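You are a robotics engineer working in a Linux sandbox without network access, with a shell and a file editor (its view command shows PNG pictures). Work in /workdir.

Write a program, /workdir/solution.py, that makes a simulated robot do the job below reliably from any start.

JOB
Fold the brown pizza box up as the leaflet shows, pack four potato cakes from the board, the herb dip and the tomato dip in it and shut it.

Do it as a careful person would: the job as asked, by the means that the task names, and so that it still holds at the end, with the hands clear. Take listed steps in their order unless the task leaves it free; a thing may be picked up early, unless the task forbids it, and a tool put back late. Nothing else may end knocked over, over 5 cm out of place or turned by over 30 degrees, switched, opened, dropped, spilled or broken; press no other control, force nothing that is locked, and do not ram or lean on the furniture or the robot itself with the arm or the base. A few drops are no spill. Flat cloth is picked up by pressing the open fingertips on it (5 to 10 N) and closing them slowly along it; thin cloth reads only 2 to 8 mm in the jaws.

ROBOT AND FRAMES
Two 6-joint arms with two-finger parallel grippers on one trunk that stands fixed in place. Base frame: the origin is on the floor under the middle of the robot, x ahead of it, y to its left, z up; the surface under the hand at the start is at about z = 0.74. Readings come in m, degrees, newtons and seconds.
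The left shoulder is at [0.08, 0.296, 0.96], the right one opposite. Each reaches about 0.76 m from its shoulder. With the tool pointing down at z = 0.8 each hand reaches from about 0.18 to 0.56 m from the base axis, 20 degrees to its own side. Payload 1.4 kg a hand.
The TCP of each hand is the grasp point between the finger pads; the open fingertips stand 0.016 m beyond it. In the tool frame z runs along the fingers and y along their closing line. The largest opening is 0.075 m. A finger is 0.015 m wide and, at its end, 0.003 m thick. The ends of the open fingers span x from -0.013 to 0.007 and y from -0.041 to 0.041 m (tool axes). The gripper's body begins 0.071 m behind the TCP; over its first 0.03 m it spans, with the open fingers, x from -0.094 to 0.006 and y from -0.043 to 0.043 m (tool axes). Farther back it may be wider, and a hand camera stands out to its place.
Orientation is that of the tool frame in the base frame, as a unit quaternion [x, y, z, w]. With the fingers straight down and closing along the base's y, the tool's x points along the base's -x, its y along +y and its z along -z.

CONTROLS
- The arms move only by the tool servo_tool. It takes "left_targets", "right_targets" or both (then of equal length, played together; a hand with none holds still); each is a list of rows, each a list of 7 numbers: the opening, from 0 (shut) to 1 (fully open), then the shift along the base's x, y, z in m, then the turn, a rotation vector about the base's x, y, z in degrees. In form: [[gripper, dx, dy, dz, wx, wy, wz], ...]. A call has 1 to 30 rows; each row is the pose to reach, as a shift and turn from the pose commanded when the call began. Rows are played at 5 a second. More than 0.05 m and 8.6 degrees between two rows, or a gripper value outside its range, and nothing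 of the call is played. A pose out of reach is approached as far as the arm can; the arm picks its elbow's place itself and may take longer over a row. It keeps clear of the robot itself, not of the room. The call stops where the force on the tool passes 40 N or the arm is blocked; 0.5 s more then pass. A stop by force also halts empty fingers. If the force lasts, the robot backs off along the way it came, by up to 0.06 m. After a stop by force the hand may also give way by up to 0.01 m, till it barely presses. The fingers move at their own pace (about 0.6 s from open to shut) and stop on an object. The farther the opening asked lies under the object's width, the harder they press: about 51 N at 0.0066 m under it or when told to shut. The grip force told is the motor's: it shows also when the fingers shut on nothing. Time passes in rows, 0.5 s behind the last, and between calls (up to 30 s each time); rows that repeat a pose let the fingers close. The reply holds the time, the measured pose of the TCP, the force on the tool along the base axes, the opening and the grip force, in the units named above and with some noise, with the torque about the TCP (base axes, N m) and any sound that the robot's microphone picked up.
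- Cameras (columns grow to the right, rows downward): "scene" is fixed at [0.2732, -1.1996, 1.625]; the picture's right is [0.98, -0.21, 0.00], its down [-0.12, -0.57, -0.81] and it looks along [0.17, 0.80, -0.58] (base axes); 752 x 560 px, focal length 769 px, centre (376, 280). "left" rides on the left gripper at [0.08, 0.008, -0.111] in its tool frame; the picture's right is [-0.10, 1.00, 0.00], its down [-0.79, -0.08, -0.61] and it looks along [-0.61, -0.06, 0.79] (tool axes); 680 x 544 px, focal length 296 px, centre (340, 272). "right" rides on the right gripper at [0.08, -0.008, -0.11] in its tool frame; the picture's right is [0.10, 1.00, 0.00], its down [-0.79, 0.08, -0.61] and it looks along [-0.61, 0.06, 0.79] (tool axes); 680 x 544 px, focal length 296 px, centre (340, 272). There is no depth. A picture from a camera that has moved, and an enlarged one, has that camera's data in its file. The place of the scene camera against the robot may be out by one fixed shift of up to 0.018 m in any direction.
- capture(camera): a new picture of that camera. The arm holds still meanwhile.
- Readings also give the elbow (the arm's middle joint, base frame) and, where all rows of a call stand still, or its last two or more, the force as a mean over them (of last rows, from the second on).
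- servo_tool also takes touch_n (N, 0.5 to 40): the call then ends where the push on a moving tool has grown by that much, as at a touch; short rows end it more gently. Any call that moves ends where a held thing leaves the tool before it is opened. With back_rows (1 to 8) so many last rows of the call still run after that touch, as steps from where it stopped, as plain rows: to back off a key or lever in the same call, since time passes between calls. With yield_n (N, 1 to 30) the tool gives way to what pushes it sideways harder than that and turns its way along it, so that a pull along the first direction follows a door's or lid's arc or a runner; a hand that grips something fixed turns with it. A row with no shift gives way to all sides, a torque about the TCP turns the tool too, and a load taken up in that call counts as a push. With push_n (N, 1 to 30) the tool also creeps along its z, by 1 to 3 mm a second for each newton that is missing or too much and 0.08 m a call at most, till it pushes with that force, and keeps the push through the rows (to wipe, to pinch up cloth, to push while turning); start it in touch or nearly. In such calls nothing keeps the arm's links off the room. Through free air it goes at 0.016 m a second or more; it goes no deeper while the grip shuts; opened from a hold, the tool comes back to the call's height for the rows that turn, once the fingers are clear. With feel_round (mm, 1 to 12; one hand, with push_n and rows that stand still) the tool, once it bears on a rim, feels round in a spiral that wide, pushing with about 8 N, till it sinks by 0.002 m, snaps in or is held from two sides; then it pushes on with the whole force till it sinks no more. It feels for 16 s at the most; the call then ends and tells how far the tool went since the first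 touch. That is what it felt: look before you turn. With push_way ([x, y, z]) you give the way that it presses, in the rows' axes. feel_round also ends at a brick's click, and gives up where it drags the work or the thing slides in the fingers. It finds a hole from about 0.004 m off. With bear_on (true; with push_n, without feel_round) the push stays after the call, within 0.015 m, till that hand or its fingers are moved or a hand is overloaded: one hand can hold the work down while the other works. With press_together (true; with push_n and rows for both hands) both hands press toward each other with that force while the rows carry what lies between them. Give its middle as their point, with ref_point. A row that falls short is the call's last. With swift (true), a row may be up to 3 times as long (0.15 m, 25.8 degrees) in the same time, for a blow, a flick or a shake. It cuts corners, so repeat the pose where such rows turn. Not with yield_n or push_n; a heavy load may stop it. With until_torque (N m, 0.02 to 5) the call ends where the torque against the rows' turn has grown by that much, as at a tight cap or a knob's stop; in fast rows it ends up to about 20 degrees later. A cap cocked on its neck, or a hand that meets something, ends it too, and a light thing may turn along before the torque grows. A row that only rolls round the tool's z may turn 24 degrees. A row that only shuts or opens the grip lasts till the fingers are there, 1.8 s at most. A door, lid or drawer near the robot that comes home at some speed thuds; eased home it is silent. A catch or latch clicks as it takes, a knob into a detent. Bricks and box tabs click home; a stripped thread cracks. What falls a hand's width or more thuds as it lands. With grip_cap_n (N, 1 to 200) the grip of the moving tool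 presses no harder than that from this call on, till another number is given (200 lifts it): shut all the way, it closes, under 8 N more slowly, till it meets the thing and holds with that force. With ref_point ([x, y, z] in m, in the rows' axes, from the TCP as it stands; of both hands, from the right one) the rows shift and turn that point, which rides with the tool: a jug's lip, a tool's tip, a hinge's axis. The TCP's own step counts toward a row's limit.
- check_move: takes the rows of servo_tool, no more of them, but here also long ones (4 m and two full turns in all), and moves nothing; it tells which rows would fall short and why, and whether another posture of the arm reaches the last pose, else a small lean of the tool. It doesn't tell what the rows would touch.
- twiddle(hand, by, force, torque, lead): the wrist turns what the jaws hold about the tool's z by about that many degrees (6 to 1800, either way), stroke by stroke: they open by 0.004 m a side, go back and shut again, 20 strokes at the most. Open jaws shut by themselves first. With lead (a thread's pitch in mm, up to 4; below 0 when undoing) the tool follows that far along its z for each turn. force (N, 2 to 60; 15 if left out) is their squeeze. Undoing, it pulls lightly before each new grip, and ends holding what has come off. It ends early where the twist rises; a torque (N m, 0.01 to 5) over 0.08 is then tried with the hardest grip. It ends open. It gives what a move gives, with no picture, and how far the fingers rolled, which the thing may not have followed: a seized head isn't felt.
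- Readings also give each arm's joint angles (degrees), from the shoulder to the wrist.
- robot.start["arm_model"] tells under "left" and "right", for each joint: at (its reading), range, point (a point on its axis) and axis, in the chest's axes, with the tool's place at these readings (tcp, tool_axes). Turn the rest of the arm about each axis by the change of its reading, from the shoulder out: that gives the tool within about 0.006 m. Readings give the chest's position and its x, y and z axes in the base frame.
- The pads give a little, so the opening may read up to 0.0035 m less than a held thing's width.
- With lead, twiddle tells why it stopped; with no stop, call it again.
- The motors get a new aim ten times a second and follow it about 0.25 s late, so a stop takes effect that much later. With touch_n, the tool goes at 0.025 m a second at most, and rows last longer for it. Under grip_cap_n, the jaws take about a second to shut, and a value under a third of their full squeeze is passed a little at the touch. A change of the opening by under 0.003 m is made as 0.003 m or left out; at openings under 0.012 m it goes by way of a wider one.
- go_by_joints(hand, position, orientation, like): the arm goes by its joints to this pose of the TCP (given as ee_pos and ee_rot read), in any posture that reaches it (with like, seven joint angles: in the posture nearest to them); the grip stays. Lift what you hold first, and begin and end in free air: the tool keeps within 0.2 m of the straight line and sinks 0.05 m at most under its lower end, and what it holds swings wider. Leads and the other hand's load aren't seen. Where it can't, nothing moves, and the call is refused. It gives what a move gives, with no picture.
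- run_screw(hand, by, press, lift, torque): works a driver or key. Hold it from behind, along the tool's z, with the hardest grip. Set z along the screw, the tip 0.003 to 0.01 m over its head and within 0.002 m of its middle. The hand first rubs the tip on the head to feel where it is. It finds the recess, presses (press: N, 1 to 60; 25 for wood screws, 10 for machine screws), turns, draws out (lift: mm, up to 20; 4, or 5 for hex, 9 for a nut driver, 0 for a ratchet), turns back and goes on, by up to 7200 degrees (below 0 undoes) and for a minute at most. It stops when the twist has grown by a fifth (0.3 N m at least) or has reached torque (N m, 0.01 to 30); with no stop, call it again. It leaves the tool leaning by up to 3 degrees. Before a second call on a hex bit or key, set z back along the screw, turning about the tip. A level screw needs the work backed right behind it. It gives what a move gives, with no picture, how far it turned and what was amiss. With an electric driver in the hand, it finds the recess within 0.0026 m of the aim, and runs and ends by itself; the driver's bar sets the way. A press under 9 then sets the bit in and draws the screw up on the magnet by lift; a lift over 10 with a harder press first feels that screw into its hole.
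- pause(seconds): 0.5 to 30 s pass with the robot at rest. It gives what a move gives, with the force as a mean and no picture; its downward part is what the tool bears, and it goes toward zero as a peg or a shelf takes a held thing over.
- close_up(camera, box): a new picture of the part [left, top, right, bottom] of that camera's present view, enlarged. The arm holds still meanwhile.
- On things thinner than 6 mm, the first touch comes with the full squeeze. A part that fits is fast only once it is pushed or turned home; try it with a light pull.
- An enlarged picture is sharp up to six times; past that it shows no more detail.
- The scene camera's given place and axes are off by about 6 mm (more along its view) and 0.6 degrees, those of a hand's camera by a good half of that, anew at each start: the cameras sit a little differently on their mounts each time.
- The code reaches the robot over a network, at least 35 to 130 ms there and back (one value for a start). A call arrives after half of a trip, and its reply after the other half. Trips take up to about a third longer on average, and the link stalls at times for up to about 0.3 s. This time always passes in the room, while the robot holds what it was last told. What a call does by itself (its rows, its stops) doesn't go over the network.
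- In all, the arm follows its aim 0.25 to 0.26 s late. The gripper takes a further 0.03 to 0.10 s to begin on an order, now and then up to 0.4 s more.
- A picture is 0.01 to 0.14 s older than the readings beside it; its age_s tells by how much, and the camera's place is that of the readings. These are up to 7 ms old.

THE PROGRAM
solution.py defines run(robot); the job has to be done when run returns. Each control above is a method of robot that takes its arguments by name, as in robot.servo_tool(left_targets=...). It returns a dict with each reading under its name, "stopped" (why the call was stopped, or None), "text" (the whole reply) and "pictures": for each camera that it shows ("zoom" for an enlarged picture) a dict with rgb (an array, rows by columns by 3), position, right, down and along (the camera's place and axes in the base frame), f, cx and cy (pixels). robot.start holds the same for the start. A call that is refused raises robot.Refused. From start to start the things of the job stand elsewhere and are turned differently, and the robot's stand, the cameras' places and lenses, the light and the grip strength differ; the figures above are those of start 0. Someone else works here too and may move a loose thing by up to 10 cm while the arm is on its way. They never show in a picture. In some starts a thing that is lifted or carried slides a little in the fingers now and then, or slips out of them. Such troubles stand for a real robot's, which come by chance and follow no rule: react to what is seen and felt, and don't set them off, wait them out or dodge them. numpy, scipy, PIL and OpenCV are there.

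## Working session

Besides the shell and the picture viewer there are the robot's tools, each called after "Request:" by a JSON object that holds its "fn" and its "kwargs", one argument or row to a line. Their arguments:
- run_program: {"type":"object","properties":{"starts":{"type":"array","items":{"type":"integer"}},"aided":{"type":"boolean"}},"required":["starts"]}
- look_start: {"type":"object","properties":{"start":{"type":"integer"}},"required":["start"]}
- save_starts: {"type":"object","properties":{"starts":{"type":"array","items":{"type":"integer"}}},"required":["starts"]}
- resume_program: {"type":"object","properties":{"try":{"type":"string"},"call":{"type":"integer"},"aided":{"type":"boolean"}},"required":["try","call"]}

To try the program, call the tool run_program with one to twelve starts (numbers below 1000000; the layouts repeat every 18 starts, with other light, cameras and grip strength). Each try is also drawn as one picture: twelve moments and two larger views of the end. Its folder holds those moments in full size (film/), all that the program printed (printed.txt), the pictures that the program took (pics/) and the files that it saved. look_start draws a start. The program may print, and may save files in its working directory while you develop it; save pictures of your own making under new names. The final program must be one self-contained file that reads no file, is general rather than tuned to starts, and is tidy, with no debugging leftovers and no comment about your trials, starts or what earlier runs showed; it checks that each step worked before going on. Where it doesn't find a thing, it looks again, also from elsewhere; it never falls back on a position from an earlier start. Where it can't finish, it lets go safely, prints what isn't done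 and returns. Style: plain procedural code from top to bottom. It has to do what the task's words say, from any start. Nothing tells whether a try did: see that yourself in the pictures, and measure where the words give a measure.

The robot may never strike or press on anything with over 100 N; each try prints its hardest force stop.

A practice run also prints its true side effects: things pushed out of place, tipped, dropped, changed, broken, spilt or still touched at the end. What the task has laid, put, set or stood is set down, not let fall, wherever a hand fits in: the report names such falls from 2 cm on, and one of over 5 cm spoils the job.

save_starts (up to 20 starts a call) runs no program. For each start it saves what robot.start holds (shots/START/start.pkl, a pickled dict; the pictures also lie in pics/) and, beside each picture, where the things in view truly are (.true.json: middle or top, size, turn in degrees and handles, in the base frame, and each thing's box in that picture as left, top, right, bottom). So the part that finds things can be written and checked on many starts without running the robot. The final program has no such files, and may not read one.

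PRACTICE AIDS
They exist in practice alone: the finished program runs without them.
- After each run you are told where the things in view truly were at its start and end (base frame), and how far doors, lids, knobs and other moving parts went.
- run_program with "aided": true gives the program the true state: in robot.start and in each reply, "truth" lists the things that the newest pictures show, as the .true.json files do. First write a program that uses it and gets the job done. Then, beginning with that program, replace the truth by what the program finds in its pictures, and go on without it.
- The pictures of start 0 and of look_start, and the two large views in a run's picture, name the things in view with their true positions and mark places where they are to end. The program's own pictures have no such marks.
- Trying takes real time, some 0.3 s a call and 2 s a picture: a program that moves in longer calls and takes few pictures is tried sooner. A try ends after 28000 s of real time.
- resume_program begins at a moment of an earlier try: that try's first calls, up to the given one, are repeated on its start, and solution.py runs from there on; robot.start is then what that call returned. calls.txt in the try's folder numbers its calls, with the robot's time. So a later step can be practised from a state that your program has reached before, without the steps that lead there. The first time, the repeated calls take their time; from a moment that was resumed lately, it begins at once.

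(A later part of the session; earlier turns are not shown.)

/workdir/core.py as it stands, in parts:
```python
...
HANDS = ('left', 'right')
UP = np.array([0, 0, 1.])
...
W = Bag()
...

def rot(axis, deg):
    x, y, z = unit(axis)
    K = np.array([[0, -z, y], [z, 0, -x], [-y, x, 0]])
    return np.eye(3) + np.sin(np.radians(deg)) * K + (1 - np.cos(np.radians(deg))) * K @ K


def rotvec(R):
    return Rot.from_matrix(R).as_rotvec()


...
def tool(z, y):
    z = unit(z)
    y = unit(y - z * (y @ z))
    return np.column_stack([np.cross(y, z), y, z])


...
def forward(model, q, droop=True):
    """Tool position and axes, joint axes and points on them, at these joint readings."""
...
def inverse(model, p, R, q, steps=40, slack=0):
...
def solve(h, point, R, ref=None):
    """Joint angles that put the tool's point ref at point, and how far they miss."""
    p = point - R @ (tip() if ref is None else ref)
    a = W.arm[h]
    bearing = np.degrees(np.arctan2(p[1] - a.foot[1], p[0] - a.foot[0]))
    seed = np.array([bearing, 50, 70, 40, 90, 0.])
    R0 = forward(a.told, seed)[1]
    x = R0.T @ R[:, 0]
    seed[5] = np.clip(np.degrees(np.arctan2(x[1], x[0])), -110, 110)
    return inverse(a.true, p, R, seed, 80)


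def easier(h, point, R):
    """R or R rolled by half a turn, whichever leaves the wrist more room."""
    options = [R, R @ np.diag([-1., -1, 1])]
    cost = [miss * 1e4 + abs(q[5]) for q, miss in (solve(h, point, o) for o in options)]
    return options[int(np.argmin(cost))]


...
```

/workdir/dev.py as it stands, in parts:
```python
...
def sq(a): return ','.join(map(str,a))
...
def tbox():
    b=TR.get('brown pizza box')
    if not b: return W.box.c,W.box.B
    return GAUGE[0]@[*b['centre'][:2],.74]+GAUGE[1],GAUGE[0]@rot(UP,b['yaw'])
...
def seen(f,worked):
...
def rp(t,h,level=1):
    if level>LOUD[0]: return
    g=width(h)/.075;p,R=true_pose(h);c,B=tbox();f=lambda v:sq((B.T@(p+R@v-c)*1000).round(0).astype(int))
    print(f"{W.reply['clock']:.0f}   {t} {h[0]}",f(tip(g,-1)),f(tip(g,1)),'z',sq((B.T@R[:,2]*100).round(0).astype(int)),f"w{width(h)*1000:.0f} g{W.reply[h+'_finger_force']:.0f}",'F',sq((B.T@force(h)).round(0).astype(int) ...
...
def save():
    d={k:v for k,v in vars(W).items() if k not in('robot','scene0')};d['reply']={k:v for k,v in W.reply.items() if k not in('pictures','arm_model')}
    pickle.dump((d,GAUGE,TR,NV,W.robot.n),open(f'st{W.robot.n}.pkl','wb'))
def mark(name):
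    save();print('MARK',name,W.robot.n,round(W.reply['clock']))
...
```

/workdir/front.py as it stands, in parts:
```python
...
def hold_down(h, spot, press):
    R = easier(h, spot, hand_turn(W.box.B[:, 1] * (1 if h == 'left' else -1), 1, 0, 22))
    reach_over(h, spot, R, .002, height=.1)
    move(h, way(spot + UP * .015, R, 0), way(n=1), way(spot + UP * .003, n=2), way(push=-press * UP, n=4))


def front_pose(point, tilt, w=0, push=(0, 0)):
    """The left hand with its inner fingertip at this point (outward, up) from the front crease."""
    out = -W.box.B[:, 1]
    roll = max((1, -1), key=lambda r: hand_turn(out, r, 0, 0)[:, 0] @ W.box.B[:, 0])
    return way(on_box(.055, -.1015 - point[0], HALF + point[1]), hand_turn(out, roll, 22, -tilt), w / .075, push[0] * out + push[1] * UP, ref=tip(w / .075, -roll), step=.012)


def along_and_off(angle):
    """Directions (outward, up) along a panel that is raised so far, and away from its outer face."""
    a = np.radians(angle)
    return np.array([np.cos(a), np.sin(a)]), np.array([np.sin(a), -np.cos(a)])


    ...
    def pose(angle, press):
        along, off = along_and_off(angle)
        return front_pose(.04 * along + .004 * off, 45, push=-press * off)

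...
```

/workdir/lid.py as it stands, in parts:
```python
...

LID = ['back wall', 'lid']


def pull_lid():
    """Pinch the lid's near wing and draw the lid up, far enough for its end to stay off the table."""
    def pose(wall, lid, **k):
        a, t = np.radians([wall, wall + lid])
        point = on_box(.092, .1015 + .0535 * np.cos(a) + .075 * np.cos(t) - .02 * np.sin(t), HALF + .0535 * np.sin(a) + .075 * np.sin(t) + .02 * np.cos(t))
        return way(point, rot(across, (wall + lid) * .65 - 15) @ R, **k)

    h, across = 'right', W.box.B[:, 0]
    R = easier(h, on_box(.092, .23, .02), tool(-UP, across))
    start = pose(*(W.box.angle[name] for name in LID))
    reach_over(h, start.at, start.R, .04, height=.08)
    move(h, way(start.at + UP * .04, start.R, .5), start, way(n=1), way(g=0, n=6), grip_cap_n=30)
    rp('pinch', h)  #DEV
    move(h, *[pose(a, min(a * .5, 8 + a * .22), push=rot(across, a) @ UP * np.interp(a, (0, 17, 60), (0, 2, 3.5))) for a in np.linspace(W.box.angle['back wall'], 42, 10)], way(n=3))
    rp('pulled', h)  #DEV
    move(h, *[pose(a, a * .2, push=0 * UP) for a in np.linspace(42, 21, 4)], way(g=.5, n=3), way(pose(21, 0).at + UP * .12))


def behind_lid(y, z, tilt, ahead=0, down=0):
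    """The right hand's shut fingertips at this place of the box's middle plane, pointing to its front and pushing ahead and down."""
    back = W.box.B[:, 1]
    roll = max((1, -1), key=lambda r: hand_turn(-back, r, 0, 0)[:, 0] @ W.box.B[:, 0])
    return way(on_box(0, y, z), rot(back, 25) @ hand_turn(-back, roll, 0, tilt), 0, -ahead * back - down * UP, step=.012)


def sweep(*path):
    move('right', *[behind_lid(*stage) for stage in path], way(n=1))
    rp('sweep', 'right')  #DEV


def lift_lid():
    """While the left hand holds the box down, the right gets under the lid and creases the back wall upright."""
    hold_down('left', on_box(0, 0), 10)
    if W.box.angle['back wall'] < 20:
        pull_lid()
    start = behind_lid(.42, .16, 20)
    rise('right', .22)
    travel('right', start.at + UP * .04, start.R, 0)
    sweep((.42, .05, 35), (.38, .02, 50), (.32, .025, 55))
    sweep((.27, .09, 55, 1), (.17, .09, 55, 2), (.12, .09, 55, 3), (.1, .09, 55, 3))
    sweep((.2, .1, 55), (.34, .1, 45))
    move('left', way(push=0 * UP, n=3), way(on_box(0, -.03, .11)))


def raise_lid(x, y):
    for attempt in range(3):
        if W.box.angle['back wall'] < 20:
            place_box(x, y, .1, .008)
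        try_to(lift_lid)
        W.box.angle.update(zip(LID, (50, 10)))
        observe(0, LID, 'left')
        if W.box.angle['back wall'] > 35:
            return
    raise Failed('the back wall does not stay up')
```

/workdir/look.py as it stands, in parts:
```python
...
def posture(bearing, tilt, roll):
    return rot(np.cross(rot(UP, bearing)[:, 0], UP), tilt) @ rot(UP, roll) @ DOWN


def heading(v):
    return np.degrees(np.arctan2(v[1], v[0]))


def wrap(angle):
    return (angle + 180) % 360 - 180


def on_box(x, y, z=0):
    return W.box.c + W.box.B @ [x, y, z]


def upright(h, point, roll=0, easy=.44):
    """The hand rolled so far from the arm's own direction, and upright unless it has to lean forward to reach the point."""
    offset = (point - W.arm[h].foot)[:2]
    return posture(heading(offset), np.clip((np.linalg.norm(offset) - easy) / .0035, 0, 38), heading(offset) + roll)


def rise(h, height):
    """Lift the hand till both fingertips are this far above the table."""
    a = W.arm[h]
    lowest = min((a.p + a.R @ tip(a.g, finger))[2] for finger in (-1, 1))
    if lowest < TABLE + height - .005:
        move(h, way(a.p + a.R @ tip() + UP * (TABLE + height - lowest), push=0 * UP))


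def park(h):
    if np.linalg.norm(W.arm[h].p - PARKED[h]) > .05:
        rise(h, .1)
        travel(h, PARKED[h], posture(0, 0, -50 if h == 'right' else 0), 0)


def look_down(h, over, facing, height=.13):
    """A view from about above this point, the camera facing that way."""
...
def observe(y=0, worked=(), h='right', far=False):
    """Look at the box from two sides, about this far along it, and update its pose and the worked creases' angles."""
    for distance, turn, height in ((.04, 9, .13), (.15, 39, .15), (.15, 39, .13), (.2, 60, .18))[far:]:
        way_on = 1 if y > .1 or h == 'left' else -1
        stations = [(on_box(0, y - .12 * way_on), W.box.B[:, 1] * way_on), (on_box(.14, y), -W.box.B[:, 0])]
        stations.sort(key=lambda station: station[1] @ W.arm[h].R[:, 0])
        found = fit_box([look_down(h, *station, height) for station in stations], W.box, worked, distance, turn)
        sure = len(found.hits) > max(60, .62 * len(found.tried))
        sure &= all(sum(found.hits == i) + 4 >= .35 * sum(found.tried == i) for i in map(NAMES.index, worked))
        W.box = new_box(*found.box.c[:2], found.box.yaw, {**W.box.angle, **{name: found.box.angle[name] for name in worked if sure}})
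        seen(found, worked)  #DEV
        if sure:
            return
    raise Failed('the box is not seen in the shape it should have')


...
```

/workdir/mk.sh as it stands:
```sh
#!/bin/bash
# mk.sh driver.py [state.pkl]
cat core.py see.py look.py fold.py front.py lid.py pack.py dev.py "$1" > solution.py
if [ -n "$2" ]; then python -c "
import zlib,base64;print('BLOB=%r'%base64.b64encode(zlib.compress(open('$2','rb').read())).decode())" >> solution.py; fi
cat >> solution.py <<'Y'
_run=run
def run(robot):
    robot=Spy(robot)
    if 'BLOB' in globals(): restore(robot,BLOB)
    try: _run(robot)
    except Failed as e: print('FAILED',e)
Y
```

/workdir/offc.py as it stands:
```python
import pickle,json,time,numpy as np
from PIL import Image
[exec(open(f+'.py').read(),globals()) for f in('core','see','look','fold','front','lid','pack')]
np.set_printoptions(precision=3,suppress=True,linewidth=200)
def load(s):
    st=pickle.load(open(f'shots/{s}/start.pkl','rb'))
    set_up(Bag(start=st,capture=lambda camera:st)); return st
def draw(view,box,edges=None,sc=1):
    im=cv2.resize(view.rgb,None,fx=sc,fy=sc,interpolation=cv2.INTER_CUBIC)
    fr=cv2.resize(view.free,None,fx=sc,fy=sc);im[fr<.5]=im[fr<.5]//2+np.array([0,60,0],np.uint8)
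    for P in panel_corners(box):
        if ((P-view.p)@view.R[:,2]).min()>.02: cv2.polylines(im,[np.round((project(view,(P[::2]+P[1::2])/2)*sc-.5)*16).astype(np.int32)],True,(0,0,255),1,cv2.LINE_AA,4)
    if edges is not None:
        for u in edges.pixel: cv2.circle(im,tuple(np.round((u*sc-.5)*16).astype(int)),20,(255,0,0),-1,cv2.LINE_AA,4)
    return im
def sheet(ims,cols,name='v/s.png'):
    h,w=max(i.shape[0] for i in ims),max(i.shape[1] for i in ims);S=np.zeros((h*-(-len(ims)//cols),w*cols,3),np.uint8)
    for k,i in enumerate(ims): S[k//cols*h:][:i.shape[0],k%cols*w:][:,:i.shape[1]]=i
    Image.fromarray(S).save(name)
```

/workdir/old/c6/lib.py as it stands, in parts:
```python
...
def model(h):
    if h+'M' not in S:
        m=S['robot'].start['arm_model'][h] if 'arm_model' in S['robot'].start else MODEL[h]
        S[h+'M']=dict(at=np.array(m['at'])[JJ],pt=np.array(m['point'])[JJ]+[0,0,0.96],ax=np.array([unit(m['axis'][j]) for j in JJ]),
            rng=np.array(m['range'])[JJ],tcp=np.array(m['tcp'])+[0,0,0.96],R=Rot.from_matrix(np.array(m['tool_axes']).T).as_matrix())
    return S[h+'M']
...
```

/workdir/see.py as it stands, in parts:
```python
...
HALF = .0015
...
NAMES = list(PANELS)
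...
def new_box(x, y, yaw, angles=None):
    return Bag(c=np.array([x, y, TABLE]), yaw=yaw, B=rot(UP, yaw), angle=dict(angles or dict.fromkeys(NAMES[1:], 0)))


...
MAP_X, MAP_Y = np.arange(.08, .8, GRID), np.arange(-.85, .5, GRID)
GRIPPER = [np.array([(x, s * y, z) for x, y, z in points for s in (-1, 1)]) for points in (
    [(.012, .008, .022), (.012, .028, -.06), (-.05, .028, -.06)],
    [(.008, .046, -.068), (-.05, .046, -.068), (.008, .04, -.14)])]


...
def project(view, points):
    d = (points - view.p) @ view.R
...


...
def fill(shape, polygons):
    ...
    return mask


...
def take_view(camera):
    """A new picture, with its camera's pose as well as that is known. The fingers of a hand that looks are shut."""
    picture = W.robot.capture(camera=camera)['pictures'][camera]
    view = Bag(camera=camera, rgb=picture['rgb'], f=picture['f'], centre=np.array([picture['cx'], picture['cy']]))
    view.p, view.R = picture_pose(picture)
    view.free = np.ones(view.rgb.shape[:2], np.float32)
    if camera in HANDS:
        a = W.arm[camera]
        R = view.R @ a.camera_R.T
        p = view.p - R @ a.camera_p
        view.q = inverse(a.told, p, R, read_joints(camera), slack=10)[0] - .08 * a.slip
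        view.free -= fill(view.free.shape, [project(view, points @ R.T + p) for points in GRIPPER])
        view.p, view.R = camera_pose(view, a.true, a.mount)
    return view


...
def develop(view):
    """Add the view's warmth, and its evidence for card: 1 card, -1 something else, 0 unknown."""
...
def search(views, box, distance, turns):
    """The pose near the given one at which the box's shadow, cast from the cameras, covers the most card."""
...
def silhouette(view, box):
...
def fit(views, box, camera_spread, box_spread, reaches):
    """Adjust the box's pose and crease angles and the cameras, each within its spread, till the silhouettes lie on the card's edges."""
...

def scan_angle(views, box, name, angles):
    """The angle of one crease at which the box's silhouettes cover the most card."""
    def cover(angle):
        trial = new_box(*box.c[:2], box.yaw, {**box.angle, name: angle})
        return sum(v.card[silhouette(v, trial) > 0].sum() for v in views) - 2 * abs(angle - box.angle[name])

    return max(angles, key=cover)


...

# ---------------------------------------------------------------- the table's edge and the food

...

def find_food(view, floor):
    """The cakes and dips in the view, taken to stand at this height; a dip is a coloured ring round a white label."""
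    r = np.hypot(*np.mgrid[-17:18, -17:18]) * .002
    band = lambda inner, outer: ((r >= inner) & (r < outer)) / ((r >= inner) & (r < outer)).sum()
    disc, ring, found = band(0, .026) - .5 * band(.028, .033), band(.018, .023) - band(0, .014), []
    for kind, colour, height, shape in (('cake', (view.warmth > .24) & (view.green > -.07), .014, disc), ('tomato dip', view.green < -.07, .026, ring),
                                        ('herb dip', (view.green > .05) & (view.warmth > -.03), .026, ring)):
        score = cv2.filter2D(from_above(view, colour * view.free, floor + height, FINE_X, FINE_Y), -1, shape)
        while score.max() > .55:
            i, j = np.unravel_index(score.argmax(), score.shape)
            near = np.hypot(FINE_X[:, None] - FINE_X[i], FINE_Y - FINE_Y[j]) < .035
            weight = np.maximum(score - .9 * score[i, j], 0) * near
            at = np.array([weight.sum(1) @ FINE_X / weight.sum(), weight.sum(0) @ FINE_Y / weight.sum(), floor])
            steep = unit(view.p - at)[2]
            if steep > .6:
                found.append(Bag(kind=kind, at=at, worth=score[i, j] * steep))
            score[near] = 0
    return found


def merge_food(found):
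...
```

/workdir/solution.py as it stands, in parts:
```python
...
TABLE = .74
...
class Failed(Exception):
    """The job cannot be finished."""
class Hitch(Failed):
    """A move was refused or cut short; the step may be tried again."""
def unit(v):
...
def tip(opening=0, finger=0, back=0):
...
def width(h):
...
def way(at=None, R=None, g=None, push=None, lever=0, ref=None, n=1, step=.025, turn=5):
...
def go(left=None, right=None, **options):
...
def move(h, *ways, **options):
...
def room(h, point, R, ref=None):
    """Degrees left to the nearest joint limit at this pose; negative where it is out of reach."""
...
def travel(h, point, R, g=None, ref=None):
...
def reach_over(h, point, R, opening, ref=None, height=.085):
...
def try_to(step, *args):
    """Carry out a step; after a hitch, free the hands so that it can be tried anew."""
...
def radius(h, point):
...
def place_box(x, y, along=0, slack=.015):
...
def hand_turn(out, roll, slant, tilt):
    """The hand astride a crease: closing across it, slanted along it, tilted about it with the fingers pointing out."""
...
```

```bash
cd /workdir && cat > t18.py <<'E'
exec(open('offc.py').read());load(0)
def inv2(model, p, R, q, steps=40, slack=0):
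    for _ in range(steps):
        p0, R0, axes, points = forward(model, q)
        e = np.r_[p - p0, .2 * rotvec(R @ R0.T)]
        if np.abs(e).max() < 2e-5:
            break
        J = np.vstack([np.cross(axes, p0 - points).T, .2 * axes.T])
        dq = np.degrees(np.linalg.solve(J.T @ J + (1e-5+K*e@e) * np.eye(6), J.T @ e))
        q = np.clip(q + dq * min(1, 25 / np.abs(dq).max()), model.limits[:, 0] - slack, model.limits[:, 1] + slack)
    return q, np.linalg.norm(e)
rng=np.random.default_rng(0);m=W.arm['left'].told;Q=[]
while len(Q)<400:
    q=rng.uniform([-40,0,30,-60,30,-115],[80,90,165,86,150,115]);p,R=forward(m,q)[:2]
    if R[2,2]<-.4 and .74<p[2]<1: Q.append((q,p,R))
for name,K,inverse in(('old',0,inverse),('a',.3,inv2),('b',1,inv2)):
    t=time.time();r=[solve('left',p,R,np.zeros(3)) for q,p,R in Q];print(name,sum(mi>5e-4 for q,mi in r),sum(abs(q-x[0]).max()>1 for (q,mi),x in zip(r,Q)),time.time()-t)
E
python t18.py
```

```text
old 42 42 1.7022039890289307
a 137 137 2.7894716262817383
b 142 142 2.9243197441101074
```

```bash
cd /workdir && cat >> t18.py <<'E'
def inv3(model, p, R, q, steps=40, slack=0):
    for _ in range(steps):
        p0, R0, axes, points = forward(model, q)
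        e = np.r_[p - p0, .2 * rotvec(R @ R0.T)]
        if np.abs(e).max() < 2e-5:
            break
        J = np.vstack([np.cross(axes, p0 - points).T, .2 * axes.T])
        dq = np.degrees(np.linalg.solve(J.T @ J + 1e-5 * np.eye(6), J.T @ e))
        q = np.clip(q + dq * min(1, K / np.abs(dq).max()), lim[:, 0] - slack, lim[:, 1] + slack)
    return q, np.linalg.norm(e)
for name,K,lo,inverse in(('c',25,2,inv3),('d',10,2,inv3),('e',25,20,inv3),('f',25,25,inv3),('g',12,25,inv3)):
    lim=m.limits.copy();lim[2,0]=lo
    t=time.time();r=[solve('left',p,R,np.zeros(3)) for q,p,R in Q];print(name,sum(mi>5e-4 for q,mi in r),sum(abs(q-x[0]).max()>1 for (q,mi),x in zip(r,Q)),time.time()-t)
for (q,mi),x in zip(r,Q):
    if mi>5e-4: print(q.round(),x[0].round())
print(m.points,m.zero,m.tcp)
E
python t18.py | head -30
```

```text
old 42 42 1.6837818622589111
a 137 137 2.740344524383545
b 142 142 2.91326642036438
c 42 42 1.6915202140808105
d 56 55 2.716510057449341
e 39 39 1.7473080158233643
f 39 39 1.7050483226776123
g 44 43 2.4178237915039062
[ -4.  -3. 119.  49.  55. 118.] [   0.   14.   91.   56.   58. -103.]
[-130.  118.  172.  -88.   50.   79.] [  51.   46.  155.  -50.  131. -100.]
[ -25.   33.   94.   40.   90. -118.] [-29.  52.  57.  58.  89. 112.]
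[ 42.  21. 135.  83.  59. 118.] [ 41.  51. 115.  71.  50. -81.]
[-130.  118.  172.  -88.   48.  116.] [ 51.  44. 126. -14. 137. -54.]
[ 64.  -8. 174.  41. 134.  94.] [ 57.  41. 148.  28. 125. -72.]
[ 42.  24. 175.  -4. 136. 118.] [  51.   39.  163.    3.  130. -112.]
[ 20.  -4. 147.  81.  78. 118.] [ 16.  29. 129.  63.  69. -79.]
[-132.  118.  175.  -88.   85.  112.] [ 52.  29. 146. -60. 106. -46.]
[   7.   18.  172.  -40.  136. -118.] [  1.   1. 156. -13. 131. 106.]
[-104.  -88.  142.   88.  132.  -95.] [ 76.  24. 119.  51.  48.  85.]
[  -2.   77.   74.  -28.  116. -118.] [ -6.  72.  55.  -5. 109.  95.]
[ -15.  -10.  161.   76.   74. -118.] [-26.  20. 153.  54.  84. 108.]
[ -15.   31.   97.   13.   69. -118.] [-19.  47.  60.  36.  67. 114.]
[ 11.  13. 144.  66.  50. 118.] [  16.   32.  126.   59.   46. -106.]
[ 50.   1. 167.  23. 147. 118.] [ 52.  33. 136.  30. 144. -82.]
[-148.  -88.  173.   88.  114. -118.] [ 80.  23. 137.  -3.  38. -50.]
[ 20.   3. 140.  59. 139. 118.] [  23.   28.  122.   56.  135. -101.]
[  8. -15. 123.  88.  59. 118.] [ 12.  14. 100.  81.  60. -71.]
[-33.  39. 108.  68. 132.  68.] [-33.  38. 108.  68. 132.  68.]
[-148.  -88.  172.   88.   90. -118.] [  80.   79.   51.   -6.   79. -101.]
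[ 75.   6. 169.  64. 117. 118.] [ 74.  51. 149.  40. 110. -84.]
```

```bash
cd /workdir && python - <<'E'
s=open('core.py').read()
old=s[s.index("    bearing = np.degrees(np.arctan2(p[1] - a.foot[1]"):s.index("def easier")]
new='''    bearing = heading(p - .17 * R[:, 2] - a.foot)
    unrolled = tool(R[:, 2], rot(UP, bearing)[:, 1])
    return inverse(a.true, p, R, np.array([bearing, 35, 100, 25, 90, np.clip(heading(unrolled.T @ R[:, 0]), -110, 110)]), 80)


'''
s=s.replace(old,new)
l=open('look.py').read()
hd=l[l.index("def heading(v):"):l.index("def on_box")]
l=l.replace(hd,'')
s=s.replace("def rot(axis, deg):",hd+"def rot(axis, deg):")
open('core.py','w').write(s);open('look.py','w').write(l)
E
python t18.py | head -18
```

```text
old 65 65 1.7818803787231445
a 114 114 2.371417760848999
b 124 124 2.6443030834198
c 65 65 1.7973244190216064
d 73 73 2.553403854370117
e 63 63 1.7471919059753418
f 63 63 1.7245948314666748
g 71 70 2.3164350986480713
[ -4.  -3. 119.  49.  55. 118.] [   0.   14.   91.   56.   58. -103.]
[-130.  118.  172.  -88.   50.   80.] [  51.   46.  155.  -50.  131. -100.]
[ 70.  11. 143.   6. 125. 118.] [ 75.  33. 105.  27. 132. -82.]
[ 66.  18. 107.  88.  75. 118.] [ 66.  46.  76.  85.  68. -73.]
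[ -25.   33.   94.   40.   90. -118.] [-29.  52.  57.  58.  89. 112.]
[ -36.   20.   95.   68.  137. -118.] [-39.  43.  55.  82. 138. 106.]
[ 58.   9. 137.   6. 109. 118.] [ 64.  28.  99.  27. 117. -81.]
[ 42.  15. 138.  79.  59. 118.] [ 41.  51. 115.  71.  50. -81.]
[-130.  118.  172.  -88.   46.  118.] [ 51.  44. 126. -14. 137. -54.]
[ 66.   4. 174.  44. 131. 118.] [ 57.  41. 148.  28. 125. -72.]
```

```bash
cd /workdir && sed -i 's/np.array(\[bearing, 35, 100, 25, 90, np.clip(heading(unrolled.T @ R\[:, 0\]), -110, 110)\])/np.array([-bearing, 35, 100, 25, 90, np.clip(-heading(unrolled.T @ R[:, 0]), -115, 115)])/' core.py && python t18.py | head -14; python -c "
exec(open('offc.py').read());load(0)
for h in HANDS: print(W.arm[h].told.axes.round(2)[[0,5]],W.arm[h].told.zero)"
```

```text
old 0 0 0.4268910884857178
a 0 0 0.4394967555999756
b 0 0 0.49840259552001953
c 0 0 0.4246835708618164
d 0 0 0.5795996189117432
e 0 0 0.41623926162719727
f 0 0 0.4269063472747803
g 0 0 0.5532207489013672
[[0.06  0.3   0.919]
 [0.08  0.296 0.96 ]
 [0.112 0.289 1.222]
 [0.358 0.239 1.192]
 [0.397 0.231 1.118]
 [0.358 0.239 1.083]] [ 11.51   7.25 103.33  69.15  90.39  11.38] [0.315 0.24  0.951]
[[ 0.    0.   -1.  ]
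 [-0.01 -0.01  1.  ]] [ 11.51   7.25 103.33  69.15  90.39  11.38]
[[ 0.    0.    1.  ]
 [ 0.01 -0.   -1.  ]] [32.67 18.05 89.91 71.74 90.26 31.92]
```

```bash
cd /workdir && python - <<'E'
s=open('core.py').read()
old=s[s.index("    bearing = heading(p - .17"):s.index("def easier")]
new='''    bearing, sense = heading(p - .17 * R[:, 2] - a.foot), np.sign(a.told.axes[0, 2])
    roll = heading(tool(R[:, 2], rot(UP, bearing)[:, 1]).T @ R[:, 0])
    return inverse(a.true, p, R, np.array([sense * bearing, 35, 100, 25, 90, sense * np.clip(roll, -115, 115)]))


'''
open('core.py','w').write(s.replace(old,new))
E
sed -i "s/'left'/H/g; 1a import sys;H=sys.argv[1]" t18.py; python t18.py left | head -1;python t18.py right | head -1
cat > t17.py <<'E'
exec(open('offc.py').read());load(0)
foot=W.arm['left'].foot*[1,1,0]
for z in (.01,.05,.085,.11):
  for d in (0,20,38):
    print(z,d,[next((t for t in range(0,45) if (lambda q,m:m<5e-4 and q[2]>35 and q[3]<86)(*solve('left',foot+rot(UP,-50)[:,0]*r+UP*(.74+z),posture(-50-d,t,-50-d)))),99) for r in np.arange(.46,.66,.02)])
E
python t17.py
```

```text
old 0 0 0.42993950843811035
old 0 0 0.44756007194519043
0.01 0 [0, 0, 5, 9, 14, 18, 22, 27, 31, 36]
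0.01 20 [0, 0, 4, 9, 14, 18, 23, 28, 33, 38]
0.01 38 [0, 0, 3, 9, 14, 20, 26, 32, 38, 44]
0.05 0 [0, 1, 6, 10, 15, 19, 23, 28, 32, 37]
0.05 20 [0, 1, 6, 10, 15, 20, 24, 29, 34, 39]
0.05 38 [0, 0, 5, 10, 16, 22, 27, 33, 39, 99]
0.085 0 [0, 3, 8, 12, 16, 21, 25, 29, 34, 38]
0.085 20 [0, 3, 7, 12, 17, 21, 26, 31, 35, 40]
0.085 38 [0, 1, 7, 13, 18, 24, 29, 35, 40, 99]
0.11 0 [0, 5, 9, 14, 18, 22, 26, 31, 35, 39]
0.11 20 [0, 4, 9, 14, 18, 23, 27, 32, 37, 41]
0.11 38 [0, 3, 9, 14, 20, 25, 31, 36, 42, 99]
```

```bash
cd /workdir && python - <<'E'
s=open('see.py').read()
s=s.replace('''GRIPPER = [np.array([(x, s * y, z) for x, y, z in points for s in (-1, 1)]) for points in (
    [(.012, .008, .022), (.012, .028, -.06), (-.05, .028, -.06)],
    [(.008, .046, -.068), (-.05, .046, -.068), (.008, .04, -.14)])]
''','''FINGER = np.array([(x, y, z) for x, back, z in ((.012, .008, .022), (-.012, .008, .022), (.012, .028, -.06), (-.05, .028, -.06)) for y in (-.004, back)])
PALM = np.array([(x, y * side, z) for x, y, z in ((.008, .046, -.068), (-.05, .046, -.068), (.008, .04, -.14)) for side in (-1, 1)])
''')
s=s.replace('''    """A new picture, with its camera's pose as well as that is known. The fingers of a hand that looks are shut."""''','''    """A new picture, with its camera's pose as well as that is known and a mask of what the gripper leaves free."""''')
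s=s.replace('''        view.free -= fill(view.free.shape, [project(view, points @ R.T + p) for points in GRIPPER])''','''        gripper = [PALM] + [(FINGER + [0, width(camera) / 2, 0]) * [1, side, 1] for side in (-1, 1)]
        view.free -= fill(view.free.shape, [project(view, points @ R.T + p) for points in gripper])''')
old=s[s.index("def scan_angle"):s.index("# ---------------------------------------------------------------- the table's edge")]
new='''def scan_angle(views, box, name):
    """The box with the angle of this crease at which its silhouettes cover the most card; the lid takes the back wall along."""
    def cover(trial):
        return sum(v.card[silhouette(v, trial) > 0].sum() for v in views) - 2 * abs(trial.angle[name] - box.angle[name])

    shapes = [{'back wall': min(a, 86), 'lid': max(0, a - 86)} for a in range(0, 184, 4)] if name == 'lid' else [{name: a} for a in range(-4, 125, 4)]
    return max((new_box(*box.c[:2], box.yaw, {**box.angle, **shape}) for shape in shapes), key=cover)


def fit_box(views, box, worked, distance, turn):
    """The box near the given state, of which the worked creases' angles are only guessed."""
    camera, loose = [.0012, .004], np.array([name in worked or name == 'back wall' and 'lid' in worked for name in NAMES[1:]])
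    box = search(views, scan_angle(views, box, 'lid') if 'lid' in worked else box, distance, np.arange(-turn, turn + 1, 3))
    box = fit(views, box, camera, np.r_[.01, .01, 3, 12 * loose], (14, 7)).box
    for name in worked:
        box = scan_angle(views, box, name)
    found = fit(views, box, camera, np.r_[.01, .01, 3, 2 + 13 * loose], (10, 6, 4, 2.5))
    found.angles = {name: found.box.angle[name] for name, free in zip(NAMES[1:], loose) if free}
    found.sure = len(found.hits) > max(60, .62 * len(found.tried))
    found.sure &= all(sum(found.hits == i) + 4 >= .35 * sum(found.tried == i) for i in map(NAMES.index, worked))
    return found


'''
s=s.replace(old,new)
s=s.replace("def find_food(view, floor):","def find_food(view, floor, least_steep=.6):").replace("if steep > .6:","if steep > least_steep:")
open('see.py','w').write(s)
l=open('look.py').read()
old=l[l.index("        sure = len(found.hits)"):l.index("    raise Failed('the box is not seen")]
new='''        W.box = new_box(*found.box.c[:2], found.box.yaw, {**W.box.angle, **(found.angles if found.sure else {})})
        seen(found, found.angles)  #DEV
        if found.sure:
            return
'''
open('look.py','w').write(l.replace(old,new))
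f=open('front.py').read()
old=f[f.index("def front_pose"):f.index("def along_and_off")]
new='''def front_pose(point, tilt, w=0, push=(0, 0), x=.055, slant=22):
    """The left hand with its inner fingertip at this point (outward, up) from the front crease."""
    out = -W.box.B[:, 1]
    return way(on_box(x, -.1015 - point[0], HALF + point[1]), hand_turn(out, 1, slant, -tilt), w / .075, push[0] * out + push[1] * UP, ref=tip(w / .075, -1), step=.012)


'''
open('front.py','w').write(f.replace(old,new))
d=open('lid.py').read()
d=d[:d.index("def behind_lid")].replace("LID = ['back wall', 'lid']\n\n\n","").replace("start = pose(*(W.box.angle[name] for name in LID))","start = pose(W.box.angle['back wall'], W.box.angle['lid'])").replace("way(pose(21, 0).at + UP * .12))\n","way(pose(21, 0).at + UP * .12))\n    W.box.angle['back wall'] = 10\n")
d+='''def behind_lid(y, z, tilt, ahead=0, down=0):
    """The right hand's shut fingertips at this place of the box's middle plane, pointing to its front and pushing ahead and down."""
    back, point = W.box.B[:, 1], on_box(0, y, z)
    turns = [rot(back, 25) @ hand_turn(-back, 1, 0, t) for t in range(tilt, 8, -2)]
    return way(point, next((R for R in turns if room('right', point, R) > 2), turns[-1]), 0, -ahead * back - down * UP, step=.012)


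def sweep(*path):
    move('right', *[behind_lid(*stage) for stage in path], way(n=1))
    rp('sweep', 'right')  #DEV


def get_behind_lid():
    """Bring the right hand round the lid's end and push the lid up till the back wall is nearly upright."""
    a = np.radians(W.box.angle['back wall'])
    end, z = .1015 + .2455 * np.cos(a), np.clip(.2455 * np.sin(a) - .05, .024, .08)
    start = behind_lid(min(.42, end + .11), .19, 20)
    travel('right', start.at, start.R, 0)
    if W.box.angle['back wall'] < 65:
        sweep((end + .08, z + .03, 35), (end + .04, z, 50), (end - .02, z, 55), (max(.18, end - .07), .09, 55, 1))
    sweep((.17, .09, 55, 2))


def lift_lid():
    """While the left hand holds the box down, the right creases the back wall upright."""
    hold_down('left', on_box(0, 0), 10)
    if W.box.angle['back wall'] < 12:
        pull_lid()
        rise('right', .16)
    get_behind_lid()
    sweep((.12, .09, 55, 3), *[(.1, .09, 55, 3)] * 8)
    sweep((.2, .1, 55), (.36, .1, 40), (.42, .16, 20))
    move('left', way(push=0 * UP, n=3), way(on_box(0, -.03, .11)))


def raise_lid(x, y):
    for attempt in range(3):
        place_box(x, y, .1, .008)
        try_to(lift_lid)
        observe(0, ['lid'], 'left')
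        if W.box.angle['back wall'] > 20:
            return park('right')
    raise Failed('the back wall does not stay up')


def fork(y, z, tilt, w, ahead=0, up=0):
    """The left hand astride the front wall, its inner fingertip at this place of the box's middle plane."""
    slant = np.clip((radius('left', on_box(0, -.08)) - .44) / .004, 0, 25)
    return front_pose((-.1015 - y, z - HALF), tilt, w, (-ahead, up), 0, slant)


def close_lid():
    """The right hand brings the lid down; the left steadies the front wall, then leads the flap in behind it like a shoehorn."""
    half_shut = W.box.angle['lid'] > 25
    start = fork(-.15, .11, 30, .04) if half_shut else fork(-.078, .11, 0, .04)
    reach_over('left', start.at, start.R, .04, start.ref, .01)
    move('left', start, way(n=2))
    if half_shut:
        move('left', fork(-.103, .075, 45, .04))
    else:
        move('left', fork(-.078, .034, 0, .04), way(n=1), way(g=0, n=5), grip_cap_n=35)
        rp('pinch', 'left')  #DEV
        if not .006 < width('left') < .02:
            raise Hitch('the front wall is not between the fingers')
    get_behind_lid()
    sweep((.15, .1, 55, 2), (.1, .11, 55, 2), (.068, .105, 50, 2, 1))
    move('left', *[fork(-.083, .037, 0, .03), fork(-.083, .044, 30, .035)] * (not half_shut), fork(-.083, .047, 55, .04), way(n=1))
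    rp('fork', 'left')  #DEV
    sweep((.035, .105, 40, 1, 1), (0, .102, 30, 0, 1))
    move('left', fork(-.085, .045, 42, .035, 1), way(n=1), fork(-.087, .043, 30, .035, 1), way(n=1), fork(-.0885, .042, 20, .035, 1), way(n=1))
    rp('steep', 'left')  #DEV
    sweep((-.02, .1, 30, 0, 4), (-.02, .085, 30, 0, 7), (-.02, .075, 30, 0, 10))
    move('left', fork(-.103, .075, 20, .035, -1, 2), fork(-.15, .11, 30, .035))
    sweep(*[(-.02, .056, 25, 0, 10)] * 6)
    sweep((-.02, .056, 25), (-.02, .08, 25), (.05, .14, 35), (.2, .15, 35))


def shut_lid(x, y):
    for attempt in range(4):
        try_to(close_lid)
        observe(-.16, ['lid'], 'left')
        if W.box.angle['back wall'] + W.box.angle['lid'] > 174:
            return
    raise Failed('the lid does not stay shut')
'''
open('lid.py','w').write(d)
E
cat > pack.py <<'E'


# ---------------------------------------------------------------- packing

BOARD, FLOOR = TABLE + .008, TABLE + .003
ORDERED = {'cake': 4, 'herb dip': 1, 'tomato dip': 1}
# Places in the box, filled from the back to the front.
SLOTS = [(x, y) for y in (.053, .001, -.051) for x in (-.032, .04)]


def packing_place():
    """Where the box is clear of the board and of the table's edge, with all of its floor in the left hand's reach."""
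    for x in np.arange(.39, .325, -.01):
        aside = [(f.at[1], max(0, abs(f.at[0] - x) - .1)) for f in W.food]
        y = min([-.085] + [food - .103 - np.sqrt(.068 ** 2 - gap ** 2) for food, gap in aside if gap < .068])
        if radius('left', np.array([x + .032, y - .053, 0])) < .585 or x < W.edge + .06:
            break
    return x, y


def in_box(point):
    return W.box.B.T @ (point - W.box.c)


def is_inside(point):
    return abs(in_box(point)[:2]).max() < .095


def food_in(view, least_steep=.6):
    return [f for floor in (BOARD, FLOOR) for f in find_food(view, floor, least_steep) if is_inside(f.at) == (floor == FLOOR)]


def slot_of(item):
    return next((slot for slot in SLOTS if np.linalg.norm(in_box(item.at)[:2] - slot) < .016), None)


def take_stock():
    """Look for the food in the box and round it, from more places as long as some is missing."""
    back, side, found = W.box.B[:, 1], W.box.B[:, 0], []
    stations = [('left', on_box(0, -.09), back), ('left', on_box(.1, -.02), -side), ('left', (.3, .16), -side), ('left', (.46, .26), back),
                ('left', (.42, .3), -side), ('left', (.45, .03), -side), ('left', (.25, .3), back), ('left', (.3, .05), -back - side), ('left', (.45, .15), -back - side)]
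    for k, (h, over, facing) in enumerate(stations):
        found += food_in(look_down(h, np.r_[over[:2], TABLE], unit(facing), .13))
        W.food = [f for kind, count in ORDERED.items() for f in [f for f in merge_food(found) if f.kind == kind][:count]]
        if k and len(W.food) == len(SLOTS):
            print('stock', k, [(f.kind[0], sq((in_box(f.at)[:2] * 1000).round().astype(int)), round(f.worth, 2)) for f in W.food]);save()  #DEV
            return
    raise Failed('some of the food is not found')


def slant_for(point):
    """How far the left hand has to lean outward to reach the point."""
    return np.clip((radius('left', point) - .495 + .3 * (point[2] - TABLE)) / .0042, 12, 42)


def over(point, height, bearing, slant, **more):
    """The left hand above the point, pointing towards the bearing with its camera side down."""
    point = point + UP * height
    return way(point, posture(bearing, max(slant, slant_for(point)), bearing), **more)


def pick(item, bearing, slant):
    """Look at the item from above and from close by, and take it gently."""
    opening = .064 if is_inside(item.at) else .075
    for height in (.1, .04):
        goal = over(item.at, height, bearing, slant, g=opening / .075)
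        if height > .05:
            travel('left', goal.at, goal.R, goal.g)
        else:
            move('left', goal, way(n=2))
        view = develop(take_view('left'))
        seen_here = [f for f in food_in(view, .42) if f.kind == item.kind and np.linalg.norm((f.at - item.at)[:2]) < (.04 if height > .05 else .012)]
        food_seen(view, item, seen_here)  #DEV
        if not seen_here:
            raise Hitch(f'the {item.kind} is not where it was')
        item.at = seen_here[0].at
    move('left', over(item.at, .04, bearing, slant), over(item.at, .007, bearing, slant, step=.012), way(n=2), way(g=0, n=9), grip_cap_n=4)
    rp('grip', 'left')  #DEV
    if not .038 < width('left') < .056:
        raise Hitch(f'the {item.kind} is not in the fingers')


def set_down(point, bearing, slant):
    """Lower the held item a little short of the point, slide it there and let it go."""
    short = point - rot(UP, bearing)[:, 0] * .006
    move('left', over(short, .08, bearing, slant), over(short, .025, bearing, slant, step=.015), over(point, .008, bearing, slant, step=.008), way(n=2), holding=True)
    rp('down', 'left')  #DEV
    move('left', way(g=(width('left') + .011) / .075, n=4), over(point, .1, bearing, slant), way(g=1, n=3))


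def transfer(item, slot):
    target, foot = on_box(*slot, FLOOR - TABLE), W.arm['left'].foot
    place_bearing = heading(W.box.B[:, 1]) + 18
    pick_bearing = place_bearing if is_inside(item.at) else heading(item.at - foot)
    pick_slant = max(slant_for(item.at), slant_for(target))
    place_slant = max(slant_for(target), pick_slant - 8)
    pick(item, pick_bearing, pick_slant)
    move('left', over(item.at, .08, pick_bearing, pick_slant), over(target, .08, place_bearing, place_slant), way(n=2), holding=True)
    found = fit_box([develop(take_view('left'))], W.box, (), .12, 21)
    seen(found, ())  #DEV
    if found.sure and np.linalg.norm(found.box.c - W.box.c) > .012:
        set_down(item.at, pick_bearing, pick_slant)
        raise Hitch('the box has been moved')
    set_down(target, place_bearing, place_slant)
    view = develop(take_view('left'))
    placed = [f for f in food_in(view) if f.kind == item.kind and slot_of(f) == slot]
    food_seen(view, item, placed)  #DEV
    if not placed:
        raise Hitch(f'the {item.kind} is not in its place')
    item.at = placed[0].at


def pack(x, y):
    fresh = False
    for attempt in range(16):
        if not fresh:
            observe(0, ['lid'], 'left')
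            if np.linalg.norm(W.box.c[:2] - (x, y)) > .02 or abs(wrap(W.box.yaw - 181)) > 6:
                park('left')
                place_box(x, y, .1, .008)
                park('right')
            take_stock()
        loose = [f for f in W.food if slot_of(f) is None]
        if not loose and not fresh:
            return
        if loose:
            slot = next(s for s in SLOTS if s not in map(slot_of, W.food))
            item = min(loose, key=lambda f: radius('left', f.at) - is_inside(f.at))
        fresh = bool(loose) and try_to(transfer, item, slot)
    raise Failed('the food cannot be packed')
E
cat >> dev.py <<'E'
def food_seen(view,item,near):
    c,B=tbox();T=[t for t in W.last_truth if 'cake' in t['name'] or 'dip' in t['name']]
    P=[GAUGE[0]@[*t['centre'][:2],.74]+GAUGE[1] for t in T]
    f=near[0] if near else item
    e=sq(((f.at-min(P,key=lambda p:np.linalg.norm(p-f.at)))[:2]*1000).round().astype(int)) if P else ''
    if LOUD[0] or not near: print('  food',W.robot.n,item.kind,'box',sq((in_box(f.at)[:2]*1000).round().astype(int)),'err',e,'worth %.2f'%f.worth if near else 'NONE')
    im=view.rgb.copy();im[view.free<.5]//=2
    for g in food_in(view,.4): cv2.circle(im,tuple(project(view,g.at+UP*.02).round().astype(int)),4,(0,0,255),-1)
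    cv2.imwrite(f'food{W.robot.n}.jpg',im[...,::-1])
    pickle.dump((dict(camera=view.camera,rgb=cv2.imencode('.png',view.rgb)[1],free=np.packbits(view.free>.5),p=view.p,R=view.R,f=view.f,centre=view.centre),W.box,W.gain),open(f'fv{W.robot.n}.pkl','wb'))
E
cat > e7.py <<'E'
def run(robot):
    LOUD[0]=1;HIDE.extend(['ear','wall top','inner','front wall','side'])
    x,y=packing_place();print(x,y)
    raise_lid(x,y);mark('lid')
    HIDE.extend(['wing','flap','back'])
    pack(x,y);mark('packed')
    HIDE[-3:]=[]
    shut_lid(x,y);mark('shut')
E
./mk.sh e7.py runs/087_start0/st1121.pkl; python -c "import ast;ast.parse(open('solution.py').read())"
```

```text
(no output)
```

Request:
{"fn": "resume_program", "kwargs": {
  "try": "087_start0",
  "call": 1121,
  "aided": true
}}

```text
start 0: the program ran to its end; ended at 1884 s after 211 calls; force stops 0; side effects: none; picture: runs/088_start0/film.png
truly, at the start (base frame, m): brown pizza box middle [0.413, -0.176, 0.741], turned -142.0 degrees; potato cake middle [0.521, 0.133, 0.758], turned -109.0 degrees; brown pizza box inside top [0.414, -0.177, 0.743], turned -142.0 degrees; potato cake middle [0.547, 0.215, 0.758], turned -39.0 degrees; potato cake middle [0.464, 0.244, 0.758], turned 101.0 degrees; potato cake middle [0.439, 0.162, 0.758], turned 31.0 degrees; herb dip middle [0.353, 0.19, 0.761], turned 71.0 degrees; tomato dip middle [0.381, 0.272, 0.761], turned 71.0 degrees; brown pizza box front wall middle [0.335, -0.076, 0.741], turned to -0.0 degrees (shut 90.0, open 0.0); brown pizza box wall top middle [0.317, -0.053, 0.741], turned to -0.0 degrees (shut 90.0, open 0.0); brown pizza box inner wall middle [0.299, -0.031, 0.741], turned to 0.0 degrees (shut 90.0, open 0.0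); brown pizza box right front ear middle [0.239, -0.151, 0.741], turned to -0.0 degrees (shut 90.0, open 0.0); board middle [0.45, 0.202, 0.744], turned 71.0 degrees; brown pizza box right side middle [0.317, -0.251, 0.741], turned to 0.0 degrees (shut 90.0, open 0.0); brown pizza box left front ear middle [0.43, 0.0, 0.741], turned to -0.0 degrees (shut 90.0, open 0.0); brown pizza box left side middle [0.509, -0.1, 0.741], turned to 0.0 degrees (shut 90.0, open 0.0)
truly, at the end (base frame, m): brown pizza box middle [0.398, -0.068, 0.741], turned -177.0 degrees; brown pizza box wall top middle [0.392, 0.03, 0.793], turned to 76.1 degrees (shut 90.0, open 0.0); brown pizza box front wall middle [0.392, 0.033, 0.767], turned to 89.6 degrees (shut 90.0, open 0.0); brown pizza box inner wall middle [0.392, 0.026, 0.769], turned to 102.8 degrees (shut 90.0, open 0.0); brown pizza box lid flap middle [0.393, 0.022, 0.769], turned to 87.2 degrees (shut 90.0, open 0.0); board middle [0.45, 0.202, 0.744], turned 71.0 degrees; brown pizza box back wall middle [0.404, -0.171, 0.767], turned to 88.1 degrees (shut 90.0, open 0.0); brown pizza box lid middle [0.398, -0.075, 0.791], turned to 92.7 degrees (shut 90.0, open 0.0); brown pizza box left lid wing middle [0.489, -0.067, 0.771], turned to 92.9 degrees (shut 90.0, open 0.0); brown pizza box left side middle [0.494, -0.063, 0.767], turned to 89.6 degrees (shut 90.0, open 0.0); brown pizza box right lid wing middle [0.306, -0.077, 0.771], turned to 90.2 degrees (shut 90.0, open 0.0); brown pizza box right side middle [0.301, -0.074, 0.767], turned to 89.6 degrees (shut 90.0, open 0.0); box leaflet middle [0.779, -0.184, 0.873], turned -76.0 degrees
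truly, parts that move: brown pizza box front wall turns from 90 (shut) to 0 (open) degrees: -0 at the start, -0 to 90.2 on the way, 89.6 at the end; brown pizza box wall top turns from 90 (shut) to 0 (open) degrees: -0 at the start, -0 to 78.1 on the way, 76.1 at the end; brown pizza box inner wall turns from 90 (shut) to 0 (open) degrees: 0 at the start, 0 to 102.8 on the way, 102.8 at the end; brown pizza box right front ear turns from 90 (shut) to 0 (open) degrees: -0 at the start, -0 to 89.7 on the way, 89.6 at the end; brown pizza box right side turns from 90 (shut) to 0 (open) degrees: 0 at the start, 0 to 89.7 on the way, 89.6 at the end; brown pizza box left front ear turns from 90 (shut) to 0 (open) degrees: -0 at the start, -0 to 90 on the way, 89.6 at the end; brown pizza box left side turns from 90 (shut) to 0 (open) degrees: 0 at the start, 0 to 89.6 on the way, 89.6 at the end; brown pizza box right back ear turns from 90 (shut) to 0 (open) degrees: 89.3 at the start, 88.4 to 90.1 on the way, 89.6 at the end
249 err 1,0 worth 0.78
1740   grip l -42,-228,14 -58,-268,14 z -19,7,-98 w43 g3 F 0,0,4 
1744 see1232 @389,-87,181 d0,-1,-0.8 99/106 | 
1746   down l -13,8,12 -54,-5,12 z -7,20,-98 w43 g2 F 6,-9,0 
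  food 1237 cake box -35,2 err 2,-1 worth 0.84
  food 1240 cake box -75,-331 err 2,0 worth 0.87
  food 1243 cake box -74,-330 err 2,-1 worth 0.80
1762   grip l -75,-308,14 -82,-350,14 z -21,3,-98 w42 g3 F -2,-1,2 
1767 see1248 @390,20,178 d1,107,-3.0 26/69 | 
1770   down l 61,10,11 20,-3,11 z -6,20,-98 w42 g3 F 3,-7,1 
  food 1253 cake box 40,3 err 1,0 worth 0.85
  food 1256 cake box -131,-219 err 2,-1 worth 0.85
  food 1259 cake box -132,-220 err 3,0 worth 0.78
1785   grip l -127,-199,14 -142,-238,14 z -19,7,-98 w42 g4 F 0,0,3 
1789 see1264 @390,-88,181 d0,-2,-0.9 150/177 | 
1792   down l -12,-42,12 -53,-54,12 z -6,20,-98 w42 g4 F 7,-6,1 
  food 1269 cake box -32,-50 err 1,-1 worth 0.80
  food 1272 cake box -159,-302 err 3,0 worth 0.87
  food 1275 cake box -158,-301 err 3,0 worth 0.79
1808   grip l -160,-279,14 -168,-321,14 z -21,4,-98 w42 g3 F 3,0,4 
1812 see1280 @389,-87,181 d0,-1,-0.6 106/144 | 
1815   down l 60,-42,12 19,-55,12 z -6,20,-98 w42 g3 F 4,-6,0 
  food 1285 cake box 40,-52 err 2,1 worth 0.81
1825 see1291 @390,-88,181 d1,-1,-0.7 396/461 bw=32 l=-0 | 
stock 1 [('c', '41,-50', np.float64(0.88)), ('c', '40,4', np.float64(0.8)), ('c', '-30,-50', np.float64(0.75)), ('c', '-33,3', np.float64(0.66)), ('h', '-33,52', np.float64(0.76)), ('t', '37,55', np.float64(0.77))]
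MARK packed 1297 1834
1841   pinch l -2,-94,35 -2,-103,35 z -5,0,-100 w9 g32 F 1,-1,5 
1850   sweep r 4,237,90 4,237,90 z -25,-82,-51 w0 g0 F -3,5,-2 lf=70 rlw=90
1852   sweep r 0,162,103 0,162,103 z -26,-84,-47 w0 g0 F -2,3,0 llw=93 l=3 rlw=90
1855   sweep r 3,76,106 3,76,106 z -28,-77,-57 w0 g0 F -3,7,2 bw=90 l=26 rlw=90
1858   fork l 4,-79,42 4,-103,9 z -1,80,-60 w41 g6 F 0,-4,5 bw=90 l=24 rlw=90
1860   sweep r 10,15,98 10,15,98 z -39,-47,-79 w0 g0 F 4,3,0 l=64 lf=70 rlw=90
1862 EXTRA ['stopped in row 5 (left hand): the held thing left the tool; the commanded pose is now the measured one']
1864   steep l 3,-82,43 1,-114,30 z -3,36,-93 w35 g0 F 4,-5,0 l=64 lf=104 rlw=90
1866   sweep r 13,3,62 13,3,62 z -38,-41,-83 w0 g0 F 1,4,13 l=89 lf=102 rlw=90
1871   sweep r 16,5,51 16,5,51 z -37,-39,-84 w0 g0 F 5,8,19 bw=90 l=91 rlw=90
1877   sweep r 17,219,149 17,219,149 z -37,-56,-74 w0 g0 F 4,-4,-2 l=93 lf=87
1884 see1332 @394,-68,184 d-1,1,0.1 494/543 bw=90 l=90 | bw=88 lf=87
MARK shut 1332 1884
```

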